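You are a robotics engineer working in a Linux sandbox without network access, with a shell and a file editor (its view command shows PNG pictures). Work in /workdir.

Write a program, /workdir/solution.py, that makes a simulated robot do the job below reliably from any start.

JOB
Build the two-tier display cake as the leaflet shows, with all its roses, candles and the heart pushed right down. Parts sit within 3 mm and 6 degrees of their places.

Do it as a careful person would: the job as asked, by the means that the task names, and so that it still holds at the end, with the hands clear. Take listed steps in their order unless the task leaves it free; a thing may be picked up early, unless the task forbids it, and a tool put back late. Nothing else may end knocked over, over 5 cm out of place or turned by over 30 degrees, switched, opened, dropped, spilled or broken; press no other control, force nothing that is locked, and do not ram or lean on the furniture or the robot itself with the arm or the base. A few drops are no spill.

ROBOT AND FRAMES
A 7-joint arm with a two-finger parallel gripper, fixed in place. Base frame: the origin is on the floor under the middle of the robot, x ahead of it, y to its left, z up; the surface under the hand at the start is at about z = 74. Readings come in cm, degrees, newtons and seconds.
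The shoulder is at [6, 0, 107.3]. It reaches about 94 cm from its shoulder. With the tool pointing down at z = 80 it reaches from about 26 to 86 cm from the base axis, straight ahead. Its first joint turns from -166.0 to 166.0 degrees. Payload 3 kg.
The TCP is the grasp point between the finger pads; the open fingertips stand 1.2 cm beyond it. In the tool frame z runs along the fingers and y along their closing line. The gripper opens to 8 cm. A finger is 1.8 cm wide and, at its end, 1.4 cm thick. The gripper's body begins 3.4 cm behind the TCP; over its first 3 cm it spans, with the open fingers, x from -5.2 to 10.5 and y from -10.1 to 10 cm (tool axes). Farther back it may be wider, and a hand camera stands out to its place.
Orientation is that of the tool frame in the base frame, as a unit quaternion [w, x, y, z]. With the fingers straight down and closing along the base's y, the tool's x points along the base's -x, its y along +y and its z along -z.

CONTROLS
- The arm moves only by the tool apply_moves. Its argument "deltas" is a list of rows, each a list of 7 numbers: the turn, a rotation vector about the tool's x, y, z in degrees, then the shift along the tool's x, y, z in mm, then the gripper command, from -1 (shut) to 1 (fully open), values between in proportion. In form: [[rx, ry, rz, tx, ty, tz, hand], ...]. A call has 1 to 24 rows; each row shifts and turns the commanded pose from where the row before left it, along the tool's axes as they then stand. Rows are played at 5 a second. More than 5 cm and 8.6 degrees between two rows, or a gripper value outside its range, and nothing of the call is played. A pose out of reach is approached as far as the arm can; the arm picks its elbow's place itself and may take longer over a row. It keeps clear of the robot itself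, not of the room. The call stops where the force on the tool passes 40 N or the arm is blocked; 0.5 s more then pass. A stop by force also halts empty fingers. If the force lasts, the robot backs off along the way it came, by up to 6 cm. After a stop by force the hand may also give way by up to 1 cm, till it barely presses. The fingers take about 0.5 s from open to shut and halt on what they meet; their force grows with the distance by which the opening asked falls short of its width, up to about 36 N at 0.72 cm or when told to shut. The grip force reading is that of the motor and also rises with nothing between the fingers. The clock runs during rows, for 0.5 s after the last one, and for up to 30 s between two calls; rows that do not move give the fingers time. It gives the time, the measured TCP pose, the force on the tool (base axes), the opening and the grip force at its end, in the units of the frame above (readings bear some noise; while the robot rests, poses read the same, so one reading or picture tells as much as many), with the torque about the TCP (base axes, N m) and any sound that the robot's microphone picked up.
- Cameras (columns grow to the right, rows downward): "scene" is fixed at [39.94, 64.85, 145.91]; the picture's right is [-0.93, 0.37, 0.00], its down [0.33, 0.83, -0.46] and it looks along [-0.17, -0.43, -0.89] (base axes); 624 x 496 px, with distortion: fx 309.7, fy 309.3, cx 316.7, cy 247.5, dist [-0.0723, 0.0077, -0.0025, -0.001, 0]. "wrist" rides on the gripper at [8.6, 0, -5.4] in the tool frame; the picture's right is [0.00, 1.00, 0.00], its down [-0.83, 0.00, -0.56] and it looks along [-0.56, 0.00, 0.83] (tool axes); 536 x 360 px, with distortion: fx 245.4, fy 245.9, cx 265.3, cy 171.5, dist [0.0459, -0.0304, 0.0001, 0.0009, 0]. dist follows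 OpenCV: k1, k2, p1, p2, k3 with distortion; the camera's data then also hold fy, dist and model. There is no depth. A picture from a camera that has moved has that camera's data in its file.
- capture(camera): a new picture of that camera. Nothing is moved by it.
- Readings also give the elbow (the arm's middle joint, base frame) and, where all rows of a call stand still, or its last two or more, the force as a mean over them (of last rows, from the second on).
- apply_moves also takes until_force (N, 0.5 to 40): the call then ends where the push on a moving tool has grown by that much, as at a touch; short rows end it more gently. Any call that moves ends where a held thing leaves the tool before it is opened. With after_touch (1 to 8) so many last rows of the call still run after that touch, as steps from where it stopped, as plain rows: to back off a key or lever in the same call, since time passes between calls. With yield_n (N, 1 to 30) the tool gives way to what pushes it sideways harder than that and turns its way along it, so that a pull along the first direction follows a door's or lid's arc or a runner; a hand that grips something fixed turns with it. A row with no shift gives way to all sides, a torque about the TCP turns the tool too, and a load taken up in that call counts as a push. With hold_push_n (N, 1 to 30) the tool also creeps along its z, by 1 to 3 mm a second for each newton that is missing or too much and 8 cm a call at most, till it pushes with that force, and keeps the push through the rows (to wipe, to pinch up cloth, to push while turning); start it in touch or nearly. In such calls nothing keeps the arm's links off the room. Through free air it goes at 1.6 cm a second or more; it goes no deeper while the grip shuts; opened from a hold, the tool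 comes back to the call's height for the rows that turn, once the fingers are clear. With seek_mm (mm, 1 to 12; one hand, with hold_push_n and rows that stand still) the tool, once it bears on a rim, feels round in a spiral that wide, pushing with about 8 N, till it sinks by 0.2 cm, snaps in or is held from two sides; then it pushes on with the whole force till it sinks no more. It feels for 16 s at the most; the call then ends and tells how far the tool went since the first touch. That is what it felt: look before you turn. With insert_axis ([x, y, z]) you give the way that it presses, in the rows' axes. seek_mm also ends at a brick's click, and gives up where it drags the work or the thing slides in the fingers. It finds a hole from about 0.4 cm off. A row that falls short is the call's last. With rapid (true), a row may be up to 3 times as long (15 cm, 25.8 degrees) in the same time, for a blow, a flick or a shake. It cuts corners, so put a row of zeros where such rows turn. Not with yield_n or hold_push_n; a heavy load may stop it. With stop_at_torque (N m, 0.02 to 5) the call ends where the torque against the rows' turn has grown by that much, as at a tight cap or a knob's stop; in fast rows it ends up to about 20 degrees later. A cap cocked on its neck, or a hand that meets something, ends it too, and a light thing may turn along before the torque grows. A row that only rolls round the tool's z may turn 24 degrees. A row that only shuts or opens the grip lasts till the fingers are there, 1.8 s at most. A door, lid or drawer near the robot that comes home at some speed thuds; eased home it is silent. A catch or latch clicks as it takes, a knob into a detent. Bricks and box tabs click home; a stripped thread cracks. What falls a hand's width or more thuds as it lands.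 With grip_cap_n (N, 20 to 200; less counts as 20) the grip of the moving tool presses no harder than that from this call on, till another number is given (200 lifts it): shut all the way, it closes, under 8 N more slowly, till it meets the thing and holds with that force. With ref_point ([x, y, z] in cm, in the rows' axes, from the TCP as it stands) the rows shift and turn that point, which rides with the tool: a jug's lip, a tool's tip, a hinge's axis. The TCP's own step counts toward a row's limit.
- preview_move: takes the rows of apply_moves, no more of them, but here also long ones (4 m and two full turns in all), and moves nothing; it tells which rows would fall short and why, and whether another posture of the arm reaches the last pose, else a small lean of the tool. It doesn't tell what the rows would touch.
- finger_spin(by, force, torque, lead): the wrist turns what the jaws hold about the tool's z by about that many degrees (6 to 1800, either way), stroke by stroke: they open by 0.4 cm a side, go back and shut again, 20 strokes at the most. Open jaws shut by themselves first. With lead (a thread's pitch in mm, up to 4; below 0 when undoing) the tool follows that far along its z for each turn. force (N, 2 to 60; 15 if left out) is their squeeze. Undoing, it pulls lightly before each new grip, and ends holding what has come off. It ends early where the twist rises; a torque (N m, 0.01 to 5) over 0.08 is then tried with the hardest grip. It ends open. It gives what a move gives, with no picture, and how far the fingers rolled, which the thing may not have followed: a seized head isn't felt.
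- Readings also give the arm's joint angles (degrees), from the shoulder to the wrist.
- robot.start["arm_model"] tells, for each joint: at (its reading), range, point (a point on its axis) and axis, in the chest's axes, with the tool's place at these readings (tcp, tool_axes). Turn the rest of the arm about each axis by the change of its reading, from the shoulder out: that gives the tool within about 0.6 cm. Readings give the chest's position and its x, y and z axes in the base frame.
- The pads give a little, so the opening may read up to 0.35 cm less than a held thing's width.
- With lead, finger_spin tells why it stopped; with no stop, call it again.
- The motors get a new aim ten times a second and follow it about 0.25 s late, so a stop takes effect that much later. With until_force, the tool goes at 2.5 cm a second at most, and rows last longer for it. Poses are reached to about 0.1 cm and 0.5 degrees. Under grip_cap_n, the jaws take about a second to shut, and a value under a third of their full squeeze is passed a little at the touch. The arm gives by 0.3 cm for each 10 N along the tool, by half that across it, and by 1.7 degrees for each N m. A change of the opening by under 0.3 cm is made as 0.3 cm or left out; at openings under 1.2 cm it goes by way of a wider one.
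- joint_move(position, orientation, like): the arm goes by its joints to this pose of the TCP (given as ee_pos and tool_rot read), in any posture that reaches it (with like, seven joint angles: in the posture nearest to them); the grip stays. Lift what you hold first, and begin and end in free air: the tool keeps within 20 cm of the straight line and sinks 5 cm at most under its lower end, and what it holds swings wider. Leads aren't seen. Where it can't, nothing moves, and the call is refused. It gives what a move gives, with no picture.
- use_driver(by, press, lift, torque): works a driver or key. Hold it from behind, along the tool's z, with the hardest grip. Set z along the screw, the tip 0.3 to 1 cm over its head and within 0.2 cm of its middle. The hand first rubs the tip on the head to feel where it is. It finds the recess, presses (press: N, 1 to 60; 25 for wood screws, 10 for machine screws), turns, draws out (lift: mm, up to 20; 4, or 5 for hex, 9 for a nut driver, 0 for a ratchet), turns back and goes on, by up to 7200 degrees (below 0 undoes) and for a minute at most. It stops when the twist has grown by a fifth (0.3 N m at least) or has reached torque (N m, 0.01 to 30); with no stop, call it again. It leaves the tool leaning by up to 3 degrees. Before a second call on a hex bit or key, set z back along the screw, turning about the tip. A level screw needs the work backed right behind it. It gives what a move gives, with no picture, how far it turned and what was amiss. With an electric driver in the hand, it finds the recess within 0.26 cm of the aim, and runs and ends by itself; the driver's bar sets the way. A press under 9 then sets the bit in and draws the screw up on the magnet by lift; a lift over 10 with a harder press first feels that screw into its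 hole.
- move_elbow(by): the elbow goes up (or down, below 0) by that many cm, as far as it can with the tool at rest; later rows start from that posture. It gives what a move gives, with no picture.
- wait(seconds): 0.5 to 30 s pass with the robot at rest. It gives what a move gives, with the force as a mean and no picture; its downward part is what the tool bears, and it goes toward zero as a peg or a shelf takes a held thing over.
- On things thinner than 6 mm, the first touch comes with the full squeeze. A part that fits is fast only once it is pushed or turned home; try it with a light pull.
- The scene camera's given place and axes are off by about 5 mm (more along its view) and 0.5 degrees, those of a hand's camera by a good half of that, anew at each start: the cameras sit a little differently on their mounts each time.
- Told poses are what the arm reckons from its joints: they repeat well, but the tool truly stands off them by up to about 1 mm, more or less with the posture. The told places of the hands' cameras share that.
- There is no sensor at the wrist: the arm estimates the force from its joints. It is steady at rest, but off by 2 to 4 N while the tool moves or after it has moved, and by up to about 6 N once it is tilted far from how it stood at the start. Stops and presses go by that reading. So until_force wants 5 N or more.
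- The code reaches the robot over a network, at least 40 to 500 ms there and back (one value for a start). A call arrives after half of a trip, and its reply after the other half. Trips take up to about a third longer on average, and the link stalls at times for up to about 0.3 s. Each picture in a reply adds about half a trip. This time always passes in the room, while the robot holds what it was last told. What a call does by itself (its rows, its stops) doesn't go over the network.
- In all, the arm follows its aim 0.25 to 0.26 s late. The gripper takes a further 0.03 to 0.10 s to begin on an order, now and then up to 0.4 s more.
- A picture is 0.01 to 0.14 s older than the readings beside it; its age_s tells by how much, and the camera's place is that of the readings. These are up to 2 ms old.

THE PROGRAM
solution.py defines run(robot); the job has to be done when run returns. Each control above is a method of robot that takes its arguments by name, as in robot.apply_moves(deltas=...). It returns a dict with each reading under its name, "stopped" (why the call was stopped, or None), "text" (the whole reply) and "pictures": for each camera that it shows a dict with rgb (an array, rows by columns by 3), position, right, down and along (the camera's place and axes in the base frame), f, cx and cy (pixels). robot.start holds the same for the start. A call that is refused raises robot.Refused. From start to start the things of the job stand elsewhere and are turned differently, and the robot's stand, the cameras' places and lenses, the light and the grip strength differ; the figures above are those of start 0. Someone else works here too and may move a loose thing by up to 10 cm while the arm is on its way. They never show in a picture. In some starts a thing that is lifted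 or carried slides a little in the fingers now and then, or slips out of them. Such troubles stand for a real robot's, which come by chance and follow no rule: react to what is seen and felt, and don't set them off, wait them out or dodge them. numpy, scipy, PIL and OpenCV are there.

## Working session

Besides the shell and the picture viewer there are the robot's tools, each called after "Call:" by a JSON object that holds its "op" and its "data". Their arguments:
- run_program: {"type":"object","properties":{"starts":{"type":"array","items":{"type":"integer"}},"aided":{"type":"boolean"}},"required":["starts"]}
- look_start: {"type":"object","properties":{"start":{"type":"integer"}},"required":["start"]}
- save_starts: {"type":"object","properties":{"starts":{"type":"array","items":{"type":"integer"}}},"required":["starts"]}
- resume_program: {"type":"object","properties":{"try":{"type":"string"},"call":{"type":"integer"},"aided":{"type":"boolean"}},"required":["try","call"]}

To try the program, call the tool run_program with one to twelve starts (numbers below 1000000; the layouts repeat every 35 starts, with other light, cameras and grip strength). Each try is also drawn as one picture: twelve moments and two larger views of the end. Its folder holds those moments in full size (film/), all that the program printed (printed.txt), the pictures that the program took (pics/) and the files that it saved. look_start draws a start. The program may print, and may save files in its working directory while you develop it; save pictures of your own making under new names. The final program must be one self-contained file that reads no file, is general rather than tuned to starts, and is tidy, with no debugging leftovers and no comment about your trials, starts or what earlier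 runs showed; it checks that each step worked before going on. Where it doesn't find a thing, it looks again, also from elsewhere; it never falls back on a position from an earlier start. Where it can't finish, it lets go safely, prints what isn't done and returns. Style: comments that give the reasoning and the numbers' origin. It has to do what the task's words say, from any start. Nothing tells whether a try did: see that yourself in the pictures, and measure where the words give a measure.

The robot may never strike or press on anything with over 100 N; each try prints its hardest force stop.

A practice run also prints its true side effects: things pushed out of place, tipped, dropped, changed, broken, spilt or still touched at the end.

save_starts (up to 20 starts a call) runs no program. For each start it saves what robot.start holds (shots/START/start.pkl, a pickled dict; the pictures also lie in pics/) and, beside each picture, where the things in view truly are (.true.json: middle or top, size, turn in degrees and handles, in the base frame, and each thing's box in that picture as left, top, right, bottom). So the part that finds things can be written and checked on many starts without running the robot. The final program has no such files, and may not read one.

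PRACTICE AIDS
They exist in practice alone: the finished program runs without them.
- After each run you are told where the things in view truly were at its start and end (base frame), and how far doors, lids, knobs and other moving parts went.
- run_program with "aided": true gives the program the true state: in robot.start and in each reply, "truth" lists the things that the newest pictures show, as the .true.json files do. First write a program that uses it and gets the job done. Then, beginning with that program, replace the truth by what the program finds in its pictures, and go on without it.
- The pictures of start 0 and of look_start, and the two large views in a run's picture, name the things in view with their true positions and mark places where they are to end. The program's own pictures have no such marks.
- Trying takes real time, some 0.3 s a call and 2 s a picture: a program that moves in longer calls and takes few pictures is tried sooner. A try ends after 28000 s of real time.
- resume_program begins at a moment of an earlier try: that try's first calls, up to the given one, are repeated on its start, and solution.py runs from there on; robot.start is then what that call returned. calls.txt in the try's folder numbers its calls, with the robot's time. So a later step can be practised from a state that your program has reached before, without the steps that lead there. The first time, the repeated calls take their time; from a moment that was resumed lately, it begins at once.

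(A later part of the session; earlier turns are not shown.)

Call:
{"op": "run_program", "data": {"starts": [97,98,99,101,102,103,104,105,106,107], "aided": true}}

```text
start 97: the program ran to its end; ended at 1547 s after 761 calls; force stops 0; side effects: none; picture: runs/062_start97/film.png
truly, at the start (base frame, cm): cake pillar middle [44.2, 51.5, 75.1], turned -156.0 degrees; sugar rose middle [59.4, 16.3, 76.7], turned -43.0 degrees; cake pillar middle [29.2, 40.6, 75.1], turned -160.0 degrees; sugar rose middle [63.1, 12.7, 76.7], turned -43.0 degrees; cake pillar middle [42.5, 21.1, 75.1], turned -49.0 degrees; sugar rose middle [66.9, 9.1, 76.7], turned -43.0 degrees; cake pillar middle [67.5, 51.5, 75.1], turned -61.0 degrees; sugar rose middle [62.9, 20.1, 76.7], turned -43.0 degrees; separator plate middle [38.9, 65.2, 77.6], turned -44.0 degrees; top tier middle [55.2, 61.1, 76.7], turned -45.0 degrees; heart topper middle [80.1, 5.1, 74.6], turned 33.0 degrees; cake candle middle [66.7, 16.5, 78.9], turned -43.0 degrees; cake candle middle [70.5, 12.9, 78.9], turned -43.0 degrees; cake candle middle [66.5, 23.8, 78.9], turned -43.0 degrees; cake candle middle [70.3, 20.3, 78.9], turned -43.0 degrees; pillar block middle [34.0, 50.3, 75.5], turned -45.0 degrees
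truly, at the end (base frame, cm): cake pillar middle [57.7, 33.1, 83.9], turned -121.0 degrees; sugar rose middle [63.2, 44.8, 81.9], turned 101.0 degrees; sugar rose middle [63.3, 33.8, 81.9], turned 161.0 degrees; cake pillar middle [57.7, 45.5, 83.9], turned 42.0 degrees; sugar rose middle [52.1, 44.8, 81.9], turned 151.0 degrees; cake pillar middle [51.5, 39.3, 83.9], turned 32.0 degrees; sugar rose middle [52.2, 33.8, 81.9], turned 140.0 degrees; separator plate middle [57.7, 39.2, 87.8], turned -45.0 degrees; top tier middle [57.8, 39.3, 90.3], turned 136.0 degrees; heart topper middle [57.9, 39.4, 95.5], turned 137.0 degrees; cake candle middle [54.4, 39.3, 95.0], turned 11.0 degrees; cake candle middle [61.2, 39.4, 95.0], turned 114.0 degrees; cake candle middle [57.8, 42.8, 95.0], turned 42.0 degrees; display cake middle [57.7, 39.3, 78.1], turned -45.0 degrees; decoration block middle [66.5, 16.3, 75.5], turned -44.0 degrees; pillar block middle [34.0, 50.3, 75.5], turned -45.0 degrees
The cake is built. | 1x the tier finds no seat.
VERDICT ro4 0.06 t0 | pi3 0.02 t0 | pl1 0.10 t0 y-0 | ti1 0.11 t0 y1 | he1 0.22 t0 y2 | ca3 0.15 t0

start 98: the program ran to its end; ended at 1149 s after 568 calls; force stops 0; side effects: none; picture: runs/062_start98/film.png
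truly, at the start (base frame, cm): cake pillar middle [35.3, 20.5, 75.1], turned 169.0 degrees; sugar rose middle [43.2, -23.1, 76.7], turned -87.0 degrees; cake pillar middle [49.8, 35.6, 75.1], turned -88.0 degrees; sugar rose middle [43.4, -28.3, 76.7], turned -87.0 degrees; cake pillar middle [58.3, 13.6, 75.1], turned -130.0 degrees; sugar rose middle [43.7, -33.5, 76.7], turned -87.0 degrees; cake pillar middle [39.6, 32.7, 75.1], turned 131.0 degrees; sugar rose middle [48.4, -22.9, 76.7], turned -87.0 degrees; separator plate middle [60.6, 29.5, 77.6], turned -66.0 degrees; top tier middle [70.3, 13.8, 76.7], turned -90.0 degrees; heart topper middle [63.5, -36.0, 74.6], turned 139.0 degrees; cake candle middle [48.6, -28.1, 78.9], turned -87.0 degrees; cake candle middle [48.9, -33.3, 78.9], turned -87.0 degrees; cake candle middle [53.6, -22.6, 78.9], turned -87.0 degrees; cake candle middle [53.8, -27.8, 78.9], turned -87.0 degrees; display cake middle [58.6, -3.0, 78.1], turned -90.0 degrees
truly, at the end (base frame, cm): cake pillar middle [54.3, 1.4, 83.9], turned -17.0 degrees; sugar rose middle [50.9, -3.0, 81.9], turned 133.0 degrees; cake pillar middle [54.2, -7.4, 83.9], turned 152.0 degrees; cake pillar middle [63.0, -7.4, 83.9], turned -131.0 degrees; sugar rose middle [58.6, -10.8, 81.9], turned 113.0 degrees; separator plate middle [58.7, -3.1, 87.8], turned -90.0 degrees; top tier middle [58.7, -3.0, 90.3], turned 179.0 degrees; heart topper middle [58.7, -3.0, 95.5], turned -90.0 degrees; cake candle middle [56.3, -0.6, 95.0], turned -78.0 degrees; cake candle middle [56.2, -5.4, 95.0], turned 142.0 degrees; cake candle middle [61.0, -5.5, 95.0], turned 95.0 degrees; cake candle middle [61.2, -0.7, 95.0], turned 63.0 degrees; display cake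 middle [58.6, -3.0, 78.1], turned -90.0 degrees; pillar block middle [39.0, 16.2, 75.5], turned -103.0 degrees; decoration block middle [48.6, -28.1, 75.5], turned -87.0 degrees
The cake is built. | 1x the arm was stopped: stopped in row 7: t
VERDICT ro2 0.07 t0 | pi3 0.04 t0 | pl1 0.11 t0 y0 | ti1 0.08 t0 y-1 | he1 0.06 t0 y0 | ca4 0.17 t0

start 99: the program ran to its end; ended at 1394 s after 760 calls; force stops 0; side effects: none; picture: runs/062_start99/film.png
truly, at the start (base frame, cm): cake pillar middle [40.8, 29.6, 75.1], turned -98.0 degrees; sugar rose middle [56.5, -14.9, 76.7], turned -101.0 degrees; cake pillar middle [38.9, 20.1, 75.1], turned 164.0 degrees; sugar rose middle [55.5, -20.0, 76.7], turned -101.0 degrees; cake pillar middle [59.2, 20.1, 75.1], turned 10.0 degrees; sugar rose middle [54.5, -25.1, 76.7], turned -101.0 degrees; cake pillar middle [53.4, 19.8, 75.1], turned 0.0 degrees; sugar rose middle [61.6, -15.9, 76.7], turned -101.0 degrees; separator plate middle [64.3, 32.1, 77.6], turned -87.0 degrees; top tier middle [70.3, 18.8, 76.7], turned -90.0 degrees; heart topper middle [36.6, -24.8, 74.6], turned -102.0 degrees; cake candle middle [60.6, -21.0, 78.9], turned -101.0 degrees; cake candle middle [59.6, -26.1, 78.9], turned -101.0 degrees; cake candle middle [66.7, -16.9, 78.9], turned -101.0 degrees; cake candle middle [65.7, -22.0, 78.9], turned -101.0 degrees; display cake middle [58.6, 2.0, 78.1], turned -90.0 degrees
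truly, at the end (base frame, cm): cake pillar middle [63.0, -2.4, 83.9], turned -134.0 degrees; sugar rose middle [58.7, -5.8, 81.9], turned 145.0 degrees; cake pillar middle [54.2, -2.4, 83.9], turned 171.0 degrees; sugar rose middle [50.8, 2.0, 81.9], turned 180.0 degrees; cake pillar middle [54.2, 6.3, 83.9], turned 47.0 degrees; separator plate middle [58.6, 2.0, 87.8], turned -180.0 degrees; top tier middle [58.7, 1.9, 90.3], turned -180.0 degrees; heart topper middle [58.6, 1.9, 95.5], turned -89.0 degrees; cake candle middle [56.2, -0.4, 95.0], turned 131.0 degrees; cake candle middle [61.1, 4.4, 95.0], turned 29.0 degrees; cake candle middle [61.1, -0.5, 95.0], turned -30.0 degrees; cake candle middle [56.2, 4.3, 95.0], turned -102.0 degrees; display cake middle [58.6, 2.0, 78.1], turned -90.0 degrees; pillar block middle [45.5, 27.0, 75.5], turned -108.0 degrees; decoration block middle [60.5, -21.0, 75.5], turned -101.0 degrees
The cake is built. | 1x the arm was stopped: stopped in row 3: t | 7x the pillar is not where it was. | 1x the arm was stopped: stopped in row 7: t | 1x the bar has been moved.
VERDICT ro2 0.06 t0 | pi3 0.06 t0 | pl1 0.01 t0 y-0 | ti1 0.14 t0 y-0 | he1 0.09 t0 y1 | ca4 0.14 t0

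start 101: the program ran to its end; ended at 1013 s after 550 calls; force stops 0; side effects: none; picture: runs/062_start101/film.png
truly, at the start (base frame, cm): cake pillar middle [67.6, 15.9, 75.1], turned -154.0 degrees; sugar rose middle [56.6, -21.4, 76.7], turned -88.0 degrees; cake pillar middle [40.5, 23.9, 75.1], turned -46.0 degrees; sugar rose middle [56.8, -26.6, 76.7], turned -88.0 degrees; cake pillar middle [47.4, -5.2, 75.1], turned -136.0 degrees; sugar rose middle [57.0, -31.8, 76.7], turned -88.0 degrees; cake pillar middle [43.2, 8.7, 75.1], turned -159.0 degrees; sugar rose middle [61.8, -21.2, 76.7], turned -88.0 degrees; separator plate middle [70.2, 32.7, 77.6], turned -68.0 degrees; top tier middle [75.3, 13.8, 76.7], turned -90.0 degrees; heart topper middle [56.3, -41.8, 74.6], turned -46.0 degrees; cake candle middle [62.0, -26.4, 78.9], turned -88.0 degrees; cake candle middle [62.2, -31.6, 78.9], turned -88.0 degrees; cake candle middle [67.0, -21.0, 78.9], turned -88.0 degrees; cake candle middle [67.2, -26.2, 78.9], turned -88.0 degrees; display cake middle [63.6, -3.0, 78.1], turned -90.0 degrees
truly, at the end (base frame, cm): cake pillar middle [59.2, -7.4, 83.9], turned 158.0 degrees; cake pillar middle [59.2, 1.4, 83.9], turned 8.0 degrees; sugar rose middle [63.6, -10.8, 81.9], turned 43.0 degrees; sugar rose middle [63.6, 4.9, 81.9], turned 134.0 degrees; cake pillar middle [68.0, -7.4, 83.9], turned -130.0 degrees; sugar rose middle [55.8, -3.0, 81.9], turned 142.0 degrees; separator plate middle [63.5, -3.1, 87.8], turned 180.0 degrees; top tier middle [63.6, -3.0, 90.3], turned 179.0 degrees; heart topper middle [63.6, -3.0, 95.5], turned 89.0 degrees; cake candle middle [61.1, -5.4, 95.0], turned -58.0 degrees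; cake candle middle [66.0, -0.6, 95.0], turned -162.0 degrees; cake candle middle [61.2, -0.6, 95.0], turned -108.0 degrees; cake candle middle [65.9, -5.4, 95.0], turned -29.0 degrees; display cake middle [63.6, -3.0, 78.1], turned -90.0 degrees; decoration block middle [62.0, -26.4, 75.5], turned -88.0 degrees; pillar block middle [54.6, 21.5, 75.5], turned -90.0 degrees
The cake is built.
VERDICT ro3 0.08 t0 | pi3 0.03 t0 | pl1 0.15 t0 y-0 | ti1 0.05 t0 y-1 | he1 0.01 t0 y-1 | ca4 0.11 t0

start 102: the program ran to its end; ended at 1067 s after 553 calls; force stops 0; side effects: none; picture: runs/062_start102/film.png
truly, at the start (base frame, cm): cake pillar middle [32.7, 12.5, 75.1], turned -142.0 degrees; sugar rose middle [60.9, -17.2, 76.7], turned -88.0 degrees; cake pillar middle [41.7, 0.0, 75.1], turned 136.0 degrees; sugar rose middle [61.1, -22.4, 76.7], turned -88.0 degrees; cake pillar middle [57.7, 36.9, 75.1], turned 90.0 degrees; sugar rose middle [61.3, -27.6, 76.7], turned -88.0 degrees; cake pillar middle [41.1, 29.3, 75.1], turned -12.0 degrees; sugar rose middle [66.1, -17.0, 76.7], turned -88.0 degrees; separator plate middle [74.5, 34.4, 77.6], turned -87.0 degrees; top tier middle [68.8, 19.8, 76.7], turned -88.0 degrees; heart topper middle [38.0, -30.4, 74.6], turned -53.0 degrees; cake candle middle [66.3, -22.2, 78.9], turned -88.0 degrees; cake candle middle [66.5, -27.4, 78.9], turned -88.0 degrees; cake candle middle [71.3, -16.8, 78.9], turned -88.0 degrees; cake candle middle [71.5, -21.9, 78.9], turned -88.0 degrees; decoration block middle [66.3, -22.2, 75.5], turned -88.0 degrees
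truly, at the end (base frame, cm): sugar rose middle [66.3, 2.0, 81.9], turned -78.0 degrees; cake pillar middle [54.2, 6.4, 83.9], turned 63.0 degrees; cake pillar middle [62.9, -2.4, 83.9], turned -119.0 degrees; sugar rose middle [50.7, 2.0, 81.9], turned 85.0 degrees; cake pillar middle [54.2, -2.4, 83.9], turned 142.0 degrees; sugar rose middle [58.5, -5.8, 81.9], turned -57.0 degrees; separator plate middle [58.6, 1.9, 87.8], turned 90.0 degrees; top tier middle [58.5, 2.0, 90.3], turned 179.0 degrees; heart topper middle [58.4, 1.9, 95.5], turned -91.0 degrees; cake candle middle [56.1, 4.4, 95.0], turned 72.0 degrees; cake candle middle [56.0, -0.4, 95.0], turned 143.0 degrees; cake candle middle [60.8, -0.5, 95.0], turned -97.0 degrees; cake candle middle [60.9, 4.3, 95.0], turned -149.0 degrees; display cake middle [58.5, 2.0, 78.1], turned -90.0 degrees; pillar block middle [49.6, 26.5, 75.5], turned -90.0 degrees
The cake is built.
VERDICT ro3 0.04 t0 | pi3 0.07 t0 | pl1 0.12 t0 y0 | ti1 0.06 t0 y-1 | he1 0.16 t0 y-1 | ca4 0.16 t0

start 103: the program ran to its end; ended at 1347 s after 605 calls; force stops 0; side effects: none; picture: runs/062_start103/film.png
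truly, at the start (base frame, cm): cake pillar middle [64.3, -0.1, 75.1], turned -61.0 degrees; sugar rose middle [27.7, -41.3, 76.7], turned -135.0 degrees; cake pillar middle [37.1, -15.8, 75.1], turned -29.0 degrees; sugar rose middle [24.0, -44.9, 76.7], turned -135.0 degrees; cake pillar middle [64.4, -27.0, 75.1], turned 166.0 degrees; sugar rose middle [20.3, -48.6, 76.7], turned -135.0 degrees; cake pillar middle [36.2, -29.2, 75.1], turned -110.0 degrees; sugar rose middle [31.3, -45.0, 76.7], turned -135.0 degrees; separator plate middle [76.3, -17.5, 77.6], turned -112.0 degrees; top tier middle [70.1, -36.4, 76.7], turned -135.0 degrees; heart topper middle [40.2, -67.6, 74.6], turned -79.0 degrees; cake candle middle [27.7, -48.6, 78.9], turned -135.0 degrees; cake candle middle [24.0, -52.3, 78.9], turned -135.0 degrees; cake candle middle [35.0, -48.6, 78.9], turned -135.0 degrees; cake candle middle [31.3, -52.3, 78.9], turned -135.0 degrees; decoration block middle [27.7, -48.6, 75.5], turned -135.0 degrees
truly, at the end (base frame, cm): cake pillar middle [56.1, -40.1, 83.9], turned -66.0 degrees; sugar rose middle [55.5, -34.5, 81.9], turned 160.0 degrees; cake pillar middle [49.9, -33.9, 83.9], turned 39.0 degrees; cake pillar middle [43.7, -40.0, 83.9], turned 130.0 degrees; sugar rose middle [44.4, -34.5, 81.9], turned 69.0 degrees; separator plate middle [49.9, -40.1, 87.8], turned 135.0 degrees; top tier middle [50.0, -40.0, 90.3], turned 134.0 degrees; heart topper middle [49.9, -40.0, 95.5], turned 45.0 degrees; cake candle middle [46.5, -40.0, 95.0], turned 89.0 degrees; cake candle middle [49.9, -43.4, 95.0], turned 109.0 degrees; cake candle middle [50.0, -36.6, 95.0], turned 80.0 degrees; cake candle middle [53.4, -40.0, 95.0], turned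 -63.0 degrees; display cake middle [49.9, -40.0, 78.1], turned -135.0 degrees; decoration block middle [27.6, -48.6, 75.5], turned -135.0 degrees; pillar block middle [63.6, -19.3, 75.5], turned -129.0 degrees
The cake is built. | 1x the pillar is not where it was. | 1x the plate has been moved.
VERDICT ro2 0.07 t0 | pi3 0.07 t0 | pl1 0.06 t0 y0 | ti1 0.12 t0 y-1 | he1 0.04 t0 y0 | ca4 0.12 t0

start 104: the program ran to its end; ended at 1229 s after 683 calls; force stops 0; side effects: none; picture: runs/062_start104/film.png
truly, at the start (base frame, cm): cake pillar middle [33.1, 34.2, 75.1], turned -170.0 degrees; sugar rose middle [67.5, 24.7, 76.7], turned -39.0 degrees; cake pillar middle [38.5, 40.1, 75.1], turned 56.0 degrees; sugar rose middle [71.5, 21.4, 76.7], turned -39.0 degrees; cake pillar middle [45.4, 61.5, 75.1], turned -72.0 degrees; sugar rose middle [75.6, 18.1, 76.7], turned -39.0 degrees; cake pillar middle [26.2, 43.9, 75.1], turned 26.0 degrees; sugar rose middle [70.8, 28.7, 76.7], turned -39.0 degrees; separator plate middle [39.1, 76.7, 77.6], turned -28.0 degrees; top tier middle [53.5, 67.6, 76.7], turned -43.0 degrees; heart topper middle [80.0, 40.1, 74.6], turned 90.0 degrees; cake candle middle [74.8, 25.4, 78.9], turned -39.0 degrees; cake candle middle [78.9, 22.1, 78.9], turned -39.0 degrees; cake candle middle [74.1, 32.7, 78.9], turned -39.0 degrees; cake candle middle [78.1, 29.4, 78.9], turned -39.0 degrees
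truly, at the end (base frame, cm): cake pillar middle [51.5, 46.4, 83.9], turned 111.0 degrees; sugar rose middle [52.2, 51.9, 81.9], turned -174.0 degrees; cake pillar middle [57.7, 40.2, 83.9], turned -166.0 degrees; sugar rose middle [52.2, 40.9, 81.9], turned -34.0 degrees; cake pillar middle [57.7, 52.6, 83.9], turned 83.0 degrees; sugar rose middle [63.2, 40.9, 81.9], turned 167.0 degrees; separator plate middle [57.8, 46.4, 87.8], turned -45.0 degrees; top tier middle [57.7, 46.4, 90.3], turned -43.0 degrees; heart topper middle [57.7, 46.4, 95.5], turned 134.0 degrees; cake candle middle [61.1, 46.5, 95.0], turned 46.0 degrees; cake candle middle [57.6, 49.8, 95.0], turned -65.0 degrees; cake candle middle [54.4, 46.3, 95.0], turned -44.0 degrees; cake candle middle [57.8, 43.0, 95.0], turned -174.0 degrees; display cake middle [57.7, 46.4, 78.1], turned -45.0 degrees; pillar block middle [34.0, 57.3, 75.5], turned -45.0 degrees
The cake is built. | 1x the pillar is not where it was.
VERDICT ro3 0.03 t0 | pi3 0.01 t0 | pl1 0.10 t0 y-0 | ti1 0.05 t0 y2 | he1 0.01 t0 y-1 | ca4 0.13 t0

start 105: the program ran to its end; ended at 1067 s after 632 calls; force stops 0; side effects: none; picture: runs/062_start105/film.png
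truly, at the start (base frame, cm): cake pillar middle [29.9, 43.0, 75.1], turned -109.0 degrees; sugar rose middle [63.3, 28.5, 76.7], turned -18.0 degrees; cake pillar middle [41.7, 62.4, 75.1], turned -12.0 degrees; sugar rose middle [68.3, 26.9, 76.7], turned -18.0 degrees; cake pillar middle [45.7, 36.6, 75.1], turned -140.0 degrees; sugar rose middle [73.2, 25.3, 76.7], turned -18.0 degrees; cake pillar middle [12.4, 67.3, 75.1], turned 110.0 degrees; sugar rose middle [64.9, 33.5, 76.7], turned -18.0 degrees; separator plate middle [36.0, 75.8, 77.6], turned -31.0 degrees; top tier middle [50.6, 70.1, 76.7], turned -45.0 degrees; heart topper middle [56.2, 17.3, 74.6], turned -114.0 degrees; cake candle middle [69.9, 31.9, 78.9], turned -18.0 degrees; cake candle middle [74.8, 30.3, 78.9], turned -18.0 degrees; cake candle middle [66.5, 38.4, 78.9], turned -18.0 degrees; cake candle middle [71.5, 36.8, 78.9], turned -18.0 degrees; decoration block middle [69.9, 31.9, 75.5], turned -18.0 degrees
truly, at the end (base frame, cm): cake pillar middle [54.2, 56.2, 83.9], turned 83.0 degrees; cake pillar middle [48.0, 50.0, 83.9], turned -166.0 degrees; sugar rose middle [59.7, 44.4, 81.9], turned 167.0 degrees; cake pillar middle [54.2, 43.7, 83.9], turned -116.0 degrees; sugar rose middle [48.7, 55.5, 81.9], turned -144.0 degrees; sugar rose middle [48.6, 44.4, 81.9], turned 167.0 degrees; separator plate middle [54.2, 49.9, 87.8], turned -45.0 degrees; top tier middle [54.2, 49.9, 90.3], turned -44.0 degrees; heart topper middle [54.2, 49.9, 95.5], turned 136.0 degrees; cake candle middle [54.2, 53.3, 95.0], turned 78.0 degrees; cake candle middle [54.2, 46.6, 95.0], turned 7.0 degrees; cake candle middle [50.8, 49.8, 95.0], turned 176.0 degrees; cake candle middle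 [57.6, 50.0, 95.0], turned 17.0 degrees; display cake middle [54.2, 49.9, 78.1], turned -45.0 degrees; pillar block middle [30.5, 60.9, 75.5], turned -45.0 degrees; decoration block middle [69.9, 31.9, 75.5], turned -18.0 degrees
The cake is built. | 1x the pillar is not where it was.
VERDICT ro3 0.06 t0 | pi3 0.05 t0 | pl1 0.04 t0 y0 | ti1 0.06 t0 y1 | he1 0.04 t0 y1 | ca4 0.15 t0

start 106: the program ran to its end; ended at 1533 s after 846 calls; force stops 0; side effects: none; picture: runs/062_start106/film.png
truly, at the start (base frame, cm): cake pillar middle [42.0, -5.8, 75.1], turned -10.0 degrees; sugar rose middle [62.0, -27.4, 76.7], turned -117.0 degrees; cake pillar middle [43.9, 9.5, 75.1], turned -160.0 degrees; sugar rose middle [59.6, -32.0, 76.7], turned -117.0 degrees; cake pillar middle [80.8, -1.5, 75.1], turned 40.0 degrees; sugar rose middle [57.3, -36.7, 76.7], turned -117.0 degrees; cake pillar middle [79.0, -12.3, 75.1], turned -149.0 degrees; sugar rose middle [66.6, -29.7, 76.7], turned -117.0 degrees; separator plate middle [70.5, 27.6, 77.6], turned -57.0 degrees; top tier middle [74.2, 9.0, 76.7], turned -90.0 degrees; heart topper middle [44.8, -30.9, 74.6], turned -135.0 degrees; cake candle middle [64.3, -34.3, 78.9], turned -117.0 degrees; cake candle middle [62.0, -39.0, 78.9], turned -117.0 degrees; cake candle middle [71.3, -32.0, 78.9], turned -117.0 degrees; cake candle middle [68.9, -36.7, 78.9], turned -117.0 degrees; display cake middle [63.6, -8.0, 78.1], turned -90.0 degrees
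truly, at the end (base frame, cm): cake pillar middle [68.0, -12.4, 83.9], turned -152.0 degrees; sugar rose middle [55.8, -8.0, 81.9], turned 23.0 degrees; cake pillar middle [59.2, -12.4, 83.9], turned -134.0 degrees; sugar rose middle [63.6, -0.2, 81.9], turned -146.0 degrees; cake pillar middle [59.2, -3.6, 83.9], turned 44.0 degrees; sugar rose middle [63.7, -15.8, 81.9], turned 113.0 degrees; separator plate middle [63.7, -8.1, 87.8], turned -180.0 degrees; top tier middle [63.7, -8.0, 90.3], turned 180.0 degrees; heart topper middle [63.7, -8.0, 95.5], turned 91.0 degrees; cake candle middle [61.3, -5.6, 95.0], turned -147.0 degrees; cake candle middle [61.3, -10.4, 95.0], turned -86.0 degrees; cake candle middle [66.1, -10.4, 95.0], turned 103.0 degrees; cake candle middle [66.1, -5.6, 95.0], turned -147.0 degrees; display cake middle [63.6, -8.0, 78.1], turned -90.0 degrees; pillar block middle [54.6, 16.5, 75.5], turned -90.0 degrees; decoration block middle [64.3, -34.3, 75.5], turned -117.0 degrees
The cake is built. | 2x the pillar does not go in. | 1x the candle is not where it was.
VERDICT ro3 0.07 t0 | pi3 0.03 t0 | pl1 0.14 t0 y-0 | ti1 0.10 t0 y-0 | he1 0.09 t0 y1 | ca4 0.10 t0

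start 107: the program ran to its end; ended at 948 s after 562 calls; force stops 0; side effects: none; picture: runs/062_start107/film.png
truly, at the start (base frame, cm): cake pillar middle [53.2, 34.4, 75.1], turned -118.0 degrees; sugar rose middle [65.3, -25.7, 76.7], turned -101.0 degrees; cake pillar middle [35.3, 21.2, 75.1], turned -86.0 degrees; sugar rose middle [64.3, -30.8, 76.7], turned -101.0 degrees; cake pillar middle [35.2, 0.6, 75.1], turned -142.0 degrees; sugar rose middle [63.2, -35.9, 76.7], turned -101.0 degrees; cake pillar middle [44.7, 24.7, 75.1], turned -41.0 degrees; sugar rose middle [70.4, -26.7, 76.7], turned -101.0 degrees; separator plate middle [70.0, 25.0, 77.6], turned -46.0 degrees; top tier middle [75.3, 8.8, 76.7], turned -90.0 degrees; heart topper middle [46.5, -22.1, 74.6], turned -105.0 degrees; cake candle middle [69.4, -31.8, 78.9], turned -101.0 degrees; cake candle middle [68.3, -36.9, 78.9], turned -101.0 degrees; cake candle middle [75.5, -27.8, 78.9], turned -101.0 degrees; cake candle middle [74.5, -32.8, 78.9], turned -101.0 degrees; pillar block middle [54.6, 16.5, 75.5], turned -90.0 degrees
truly, at the end (base frame, cm): cake pillar middle [68.0, -12.4, 83.9], turned -139.0 degrees; sugar rose middle [55.8, -8.0, 81.9], turned 109.0 degrees; cake pillar middle [59.2, -12.4, 83.9], turned -179.0 degrees; cake pillar middle [59.2, -3.6, 83.9], turned 52.0 degrees; sugar rose middle [63.6, -15.8, 81.9], turned 9.0 degrees; separator plate middle [63.6, -8.0, 87.8], turned -180.0 degrees; top tier middle [63.7, -7.9, 90.3], turned -180.0 degrees; heart topper middle [63.7, -7.9, 95.5], turned 92.0 degrees; cake candle middle [66.1, -10.3, 95.0], turned -31.0 degrees; cake candle middle [61.3, -5.5, 95.0], turned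 69.0 degrees; cake candle middle [61.3, -10.3, 95.0], turned 139.0 degrees; cake candle middle [66.1, -5.5, 95.0], turned 19.0 degrees; display cake middle [63.6, -8.0, 78.1], turned -90.0 degrees; pillar block middle [54.6, 16.5, 75.5], turned -90.0 degrees; decoration block middle [69.4, -31.8, 75.5], turned -101.0 degrees
The cake is built. | 1x the heart is not where it was.
VERDICT ro2 0.01 t0 | pi3 0.01 t0 | pl1 0.00 t0 y0 | ti1 0.15 t0 y0 | he1 0.14 t0 y2 | ca4 0.15 t0
```

```bash
cd /workdir; ls; ls dev; cat dev/build.sh; ls tries 2>/dev/null | tail -5; cat tmp/lg.sh
```

```text
__pycache__
dev
pics
runs
shots
solution.py
start0
tmp
base0.py
build.sh
dbg.py
dl.py
kin0.py
lay.py
p1.py
p2.py
p3.py
p4.py
p5.py
p6.py
p7.py
t0.py
t1.py
t2.py
t3.py
x1.py
x10.py
x11.py
x12.py
x2.py
x3.py
x4.py
x5.py
x6.py
x7.py
x8.py
x9.py
x_collect.py
x_common.py
x_m.py
x_t.py
cd /workdir/dev
if [ "$1" = final ]; then cat p1.py p2.py p3.py p4.py p5.py p6.py p7.py | grep -v '#DBG' > ../solution.py
else cat p1.py p2.py p3.py p4.py p5.py p6.py p7.py dbg.py $1 > ../solution.py; fi
python3 -m py_compile ../solution.py && wc -l ../solution.py
d=$(ls -d /workdir/runs/*_start$1/ | tail -1); echo $d; sed 's/array//g; s/  */ /g; s/\[ /[/g; s/ \]/]/g; s/-0\./-./g; s/\([ [/]\)0\./\1./g' $d/log.txt | cut -c1-${W:-200}
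```

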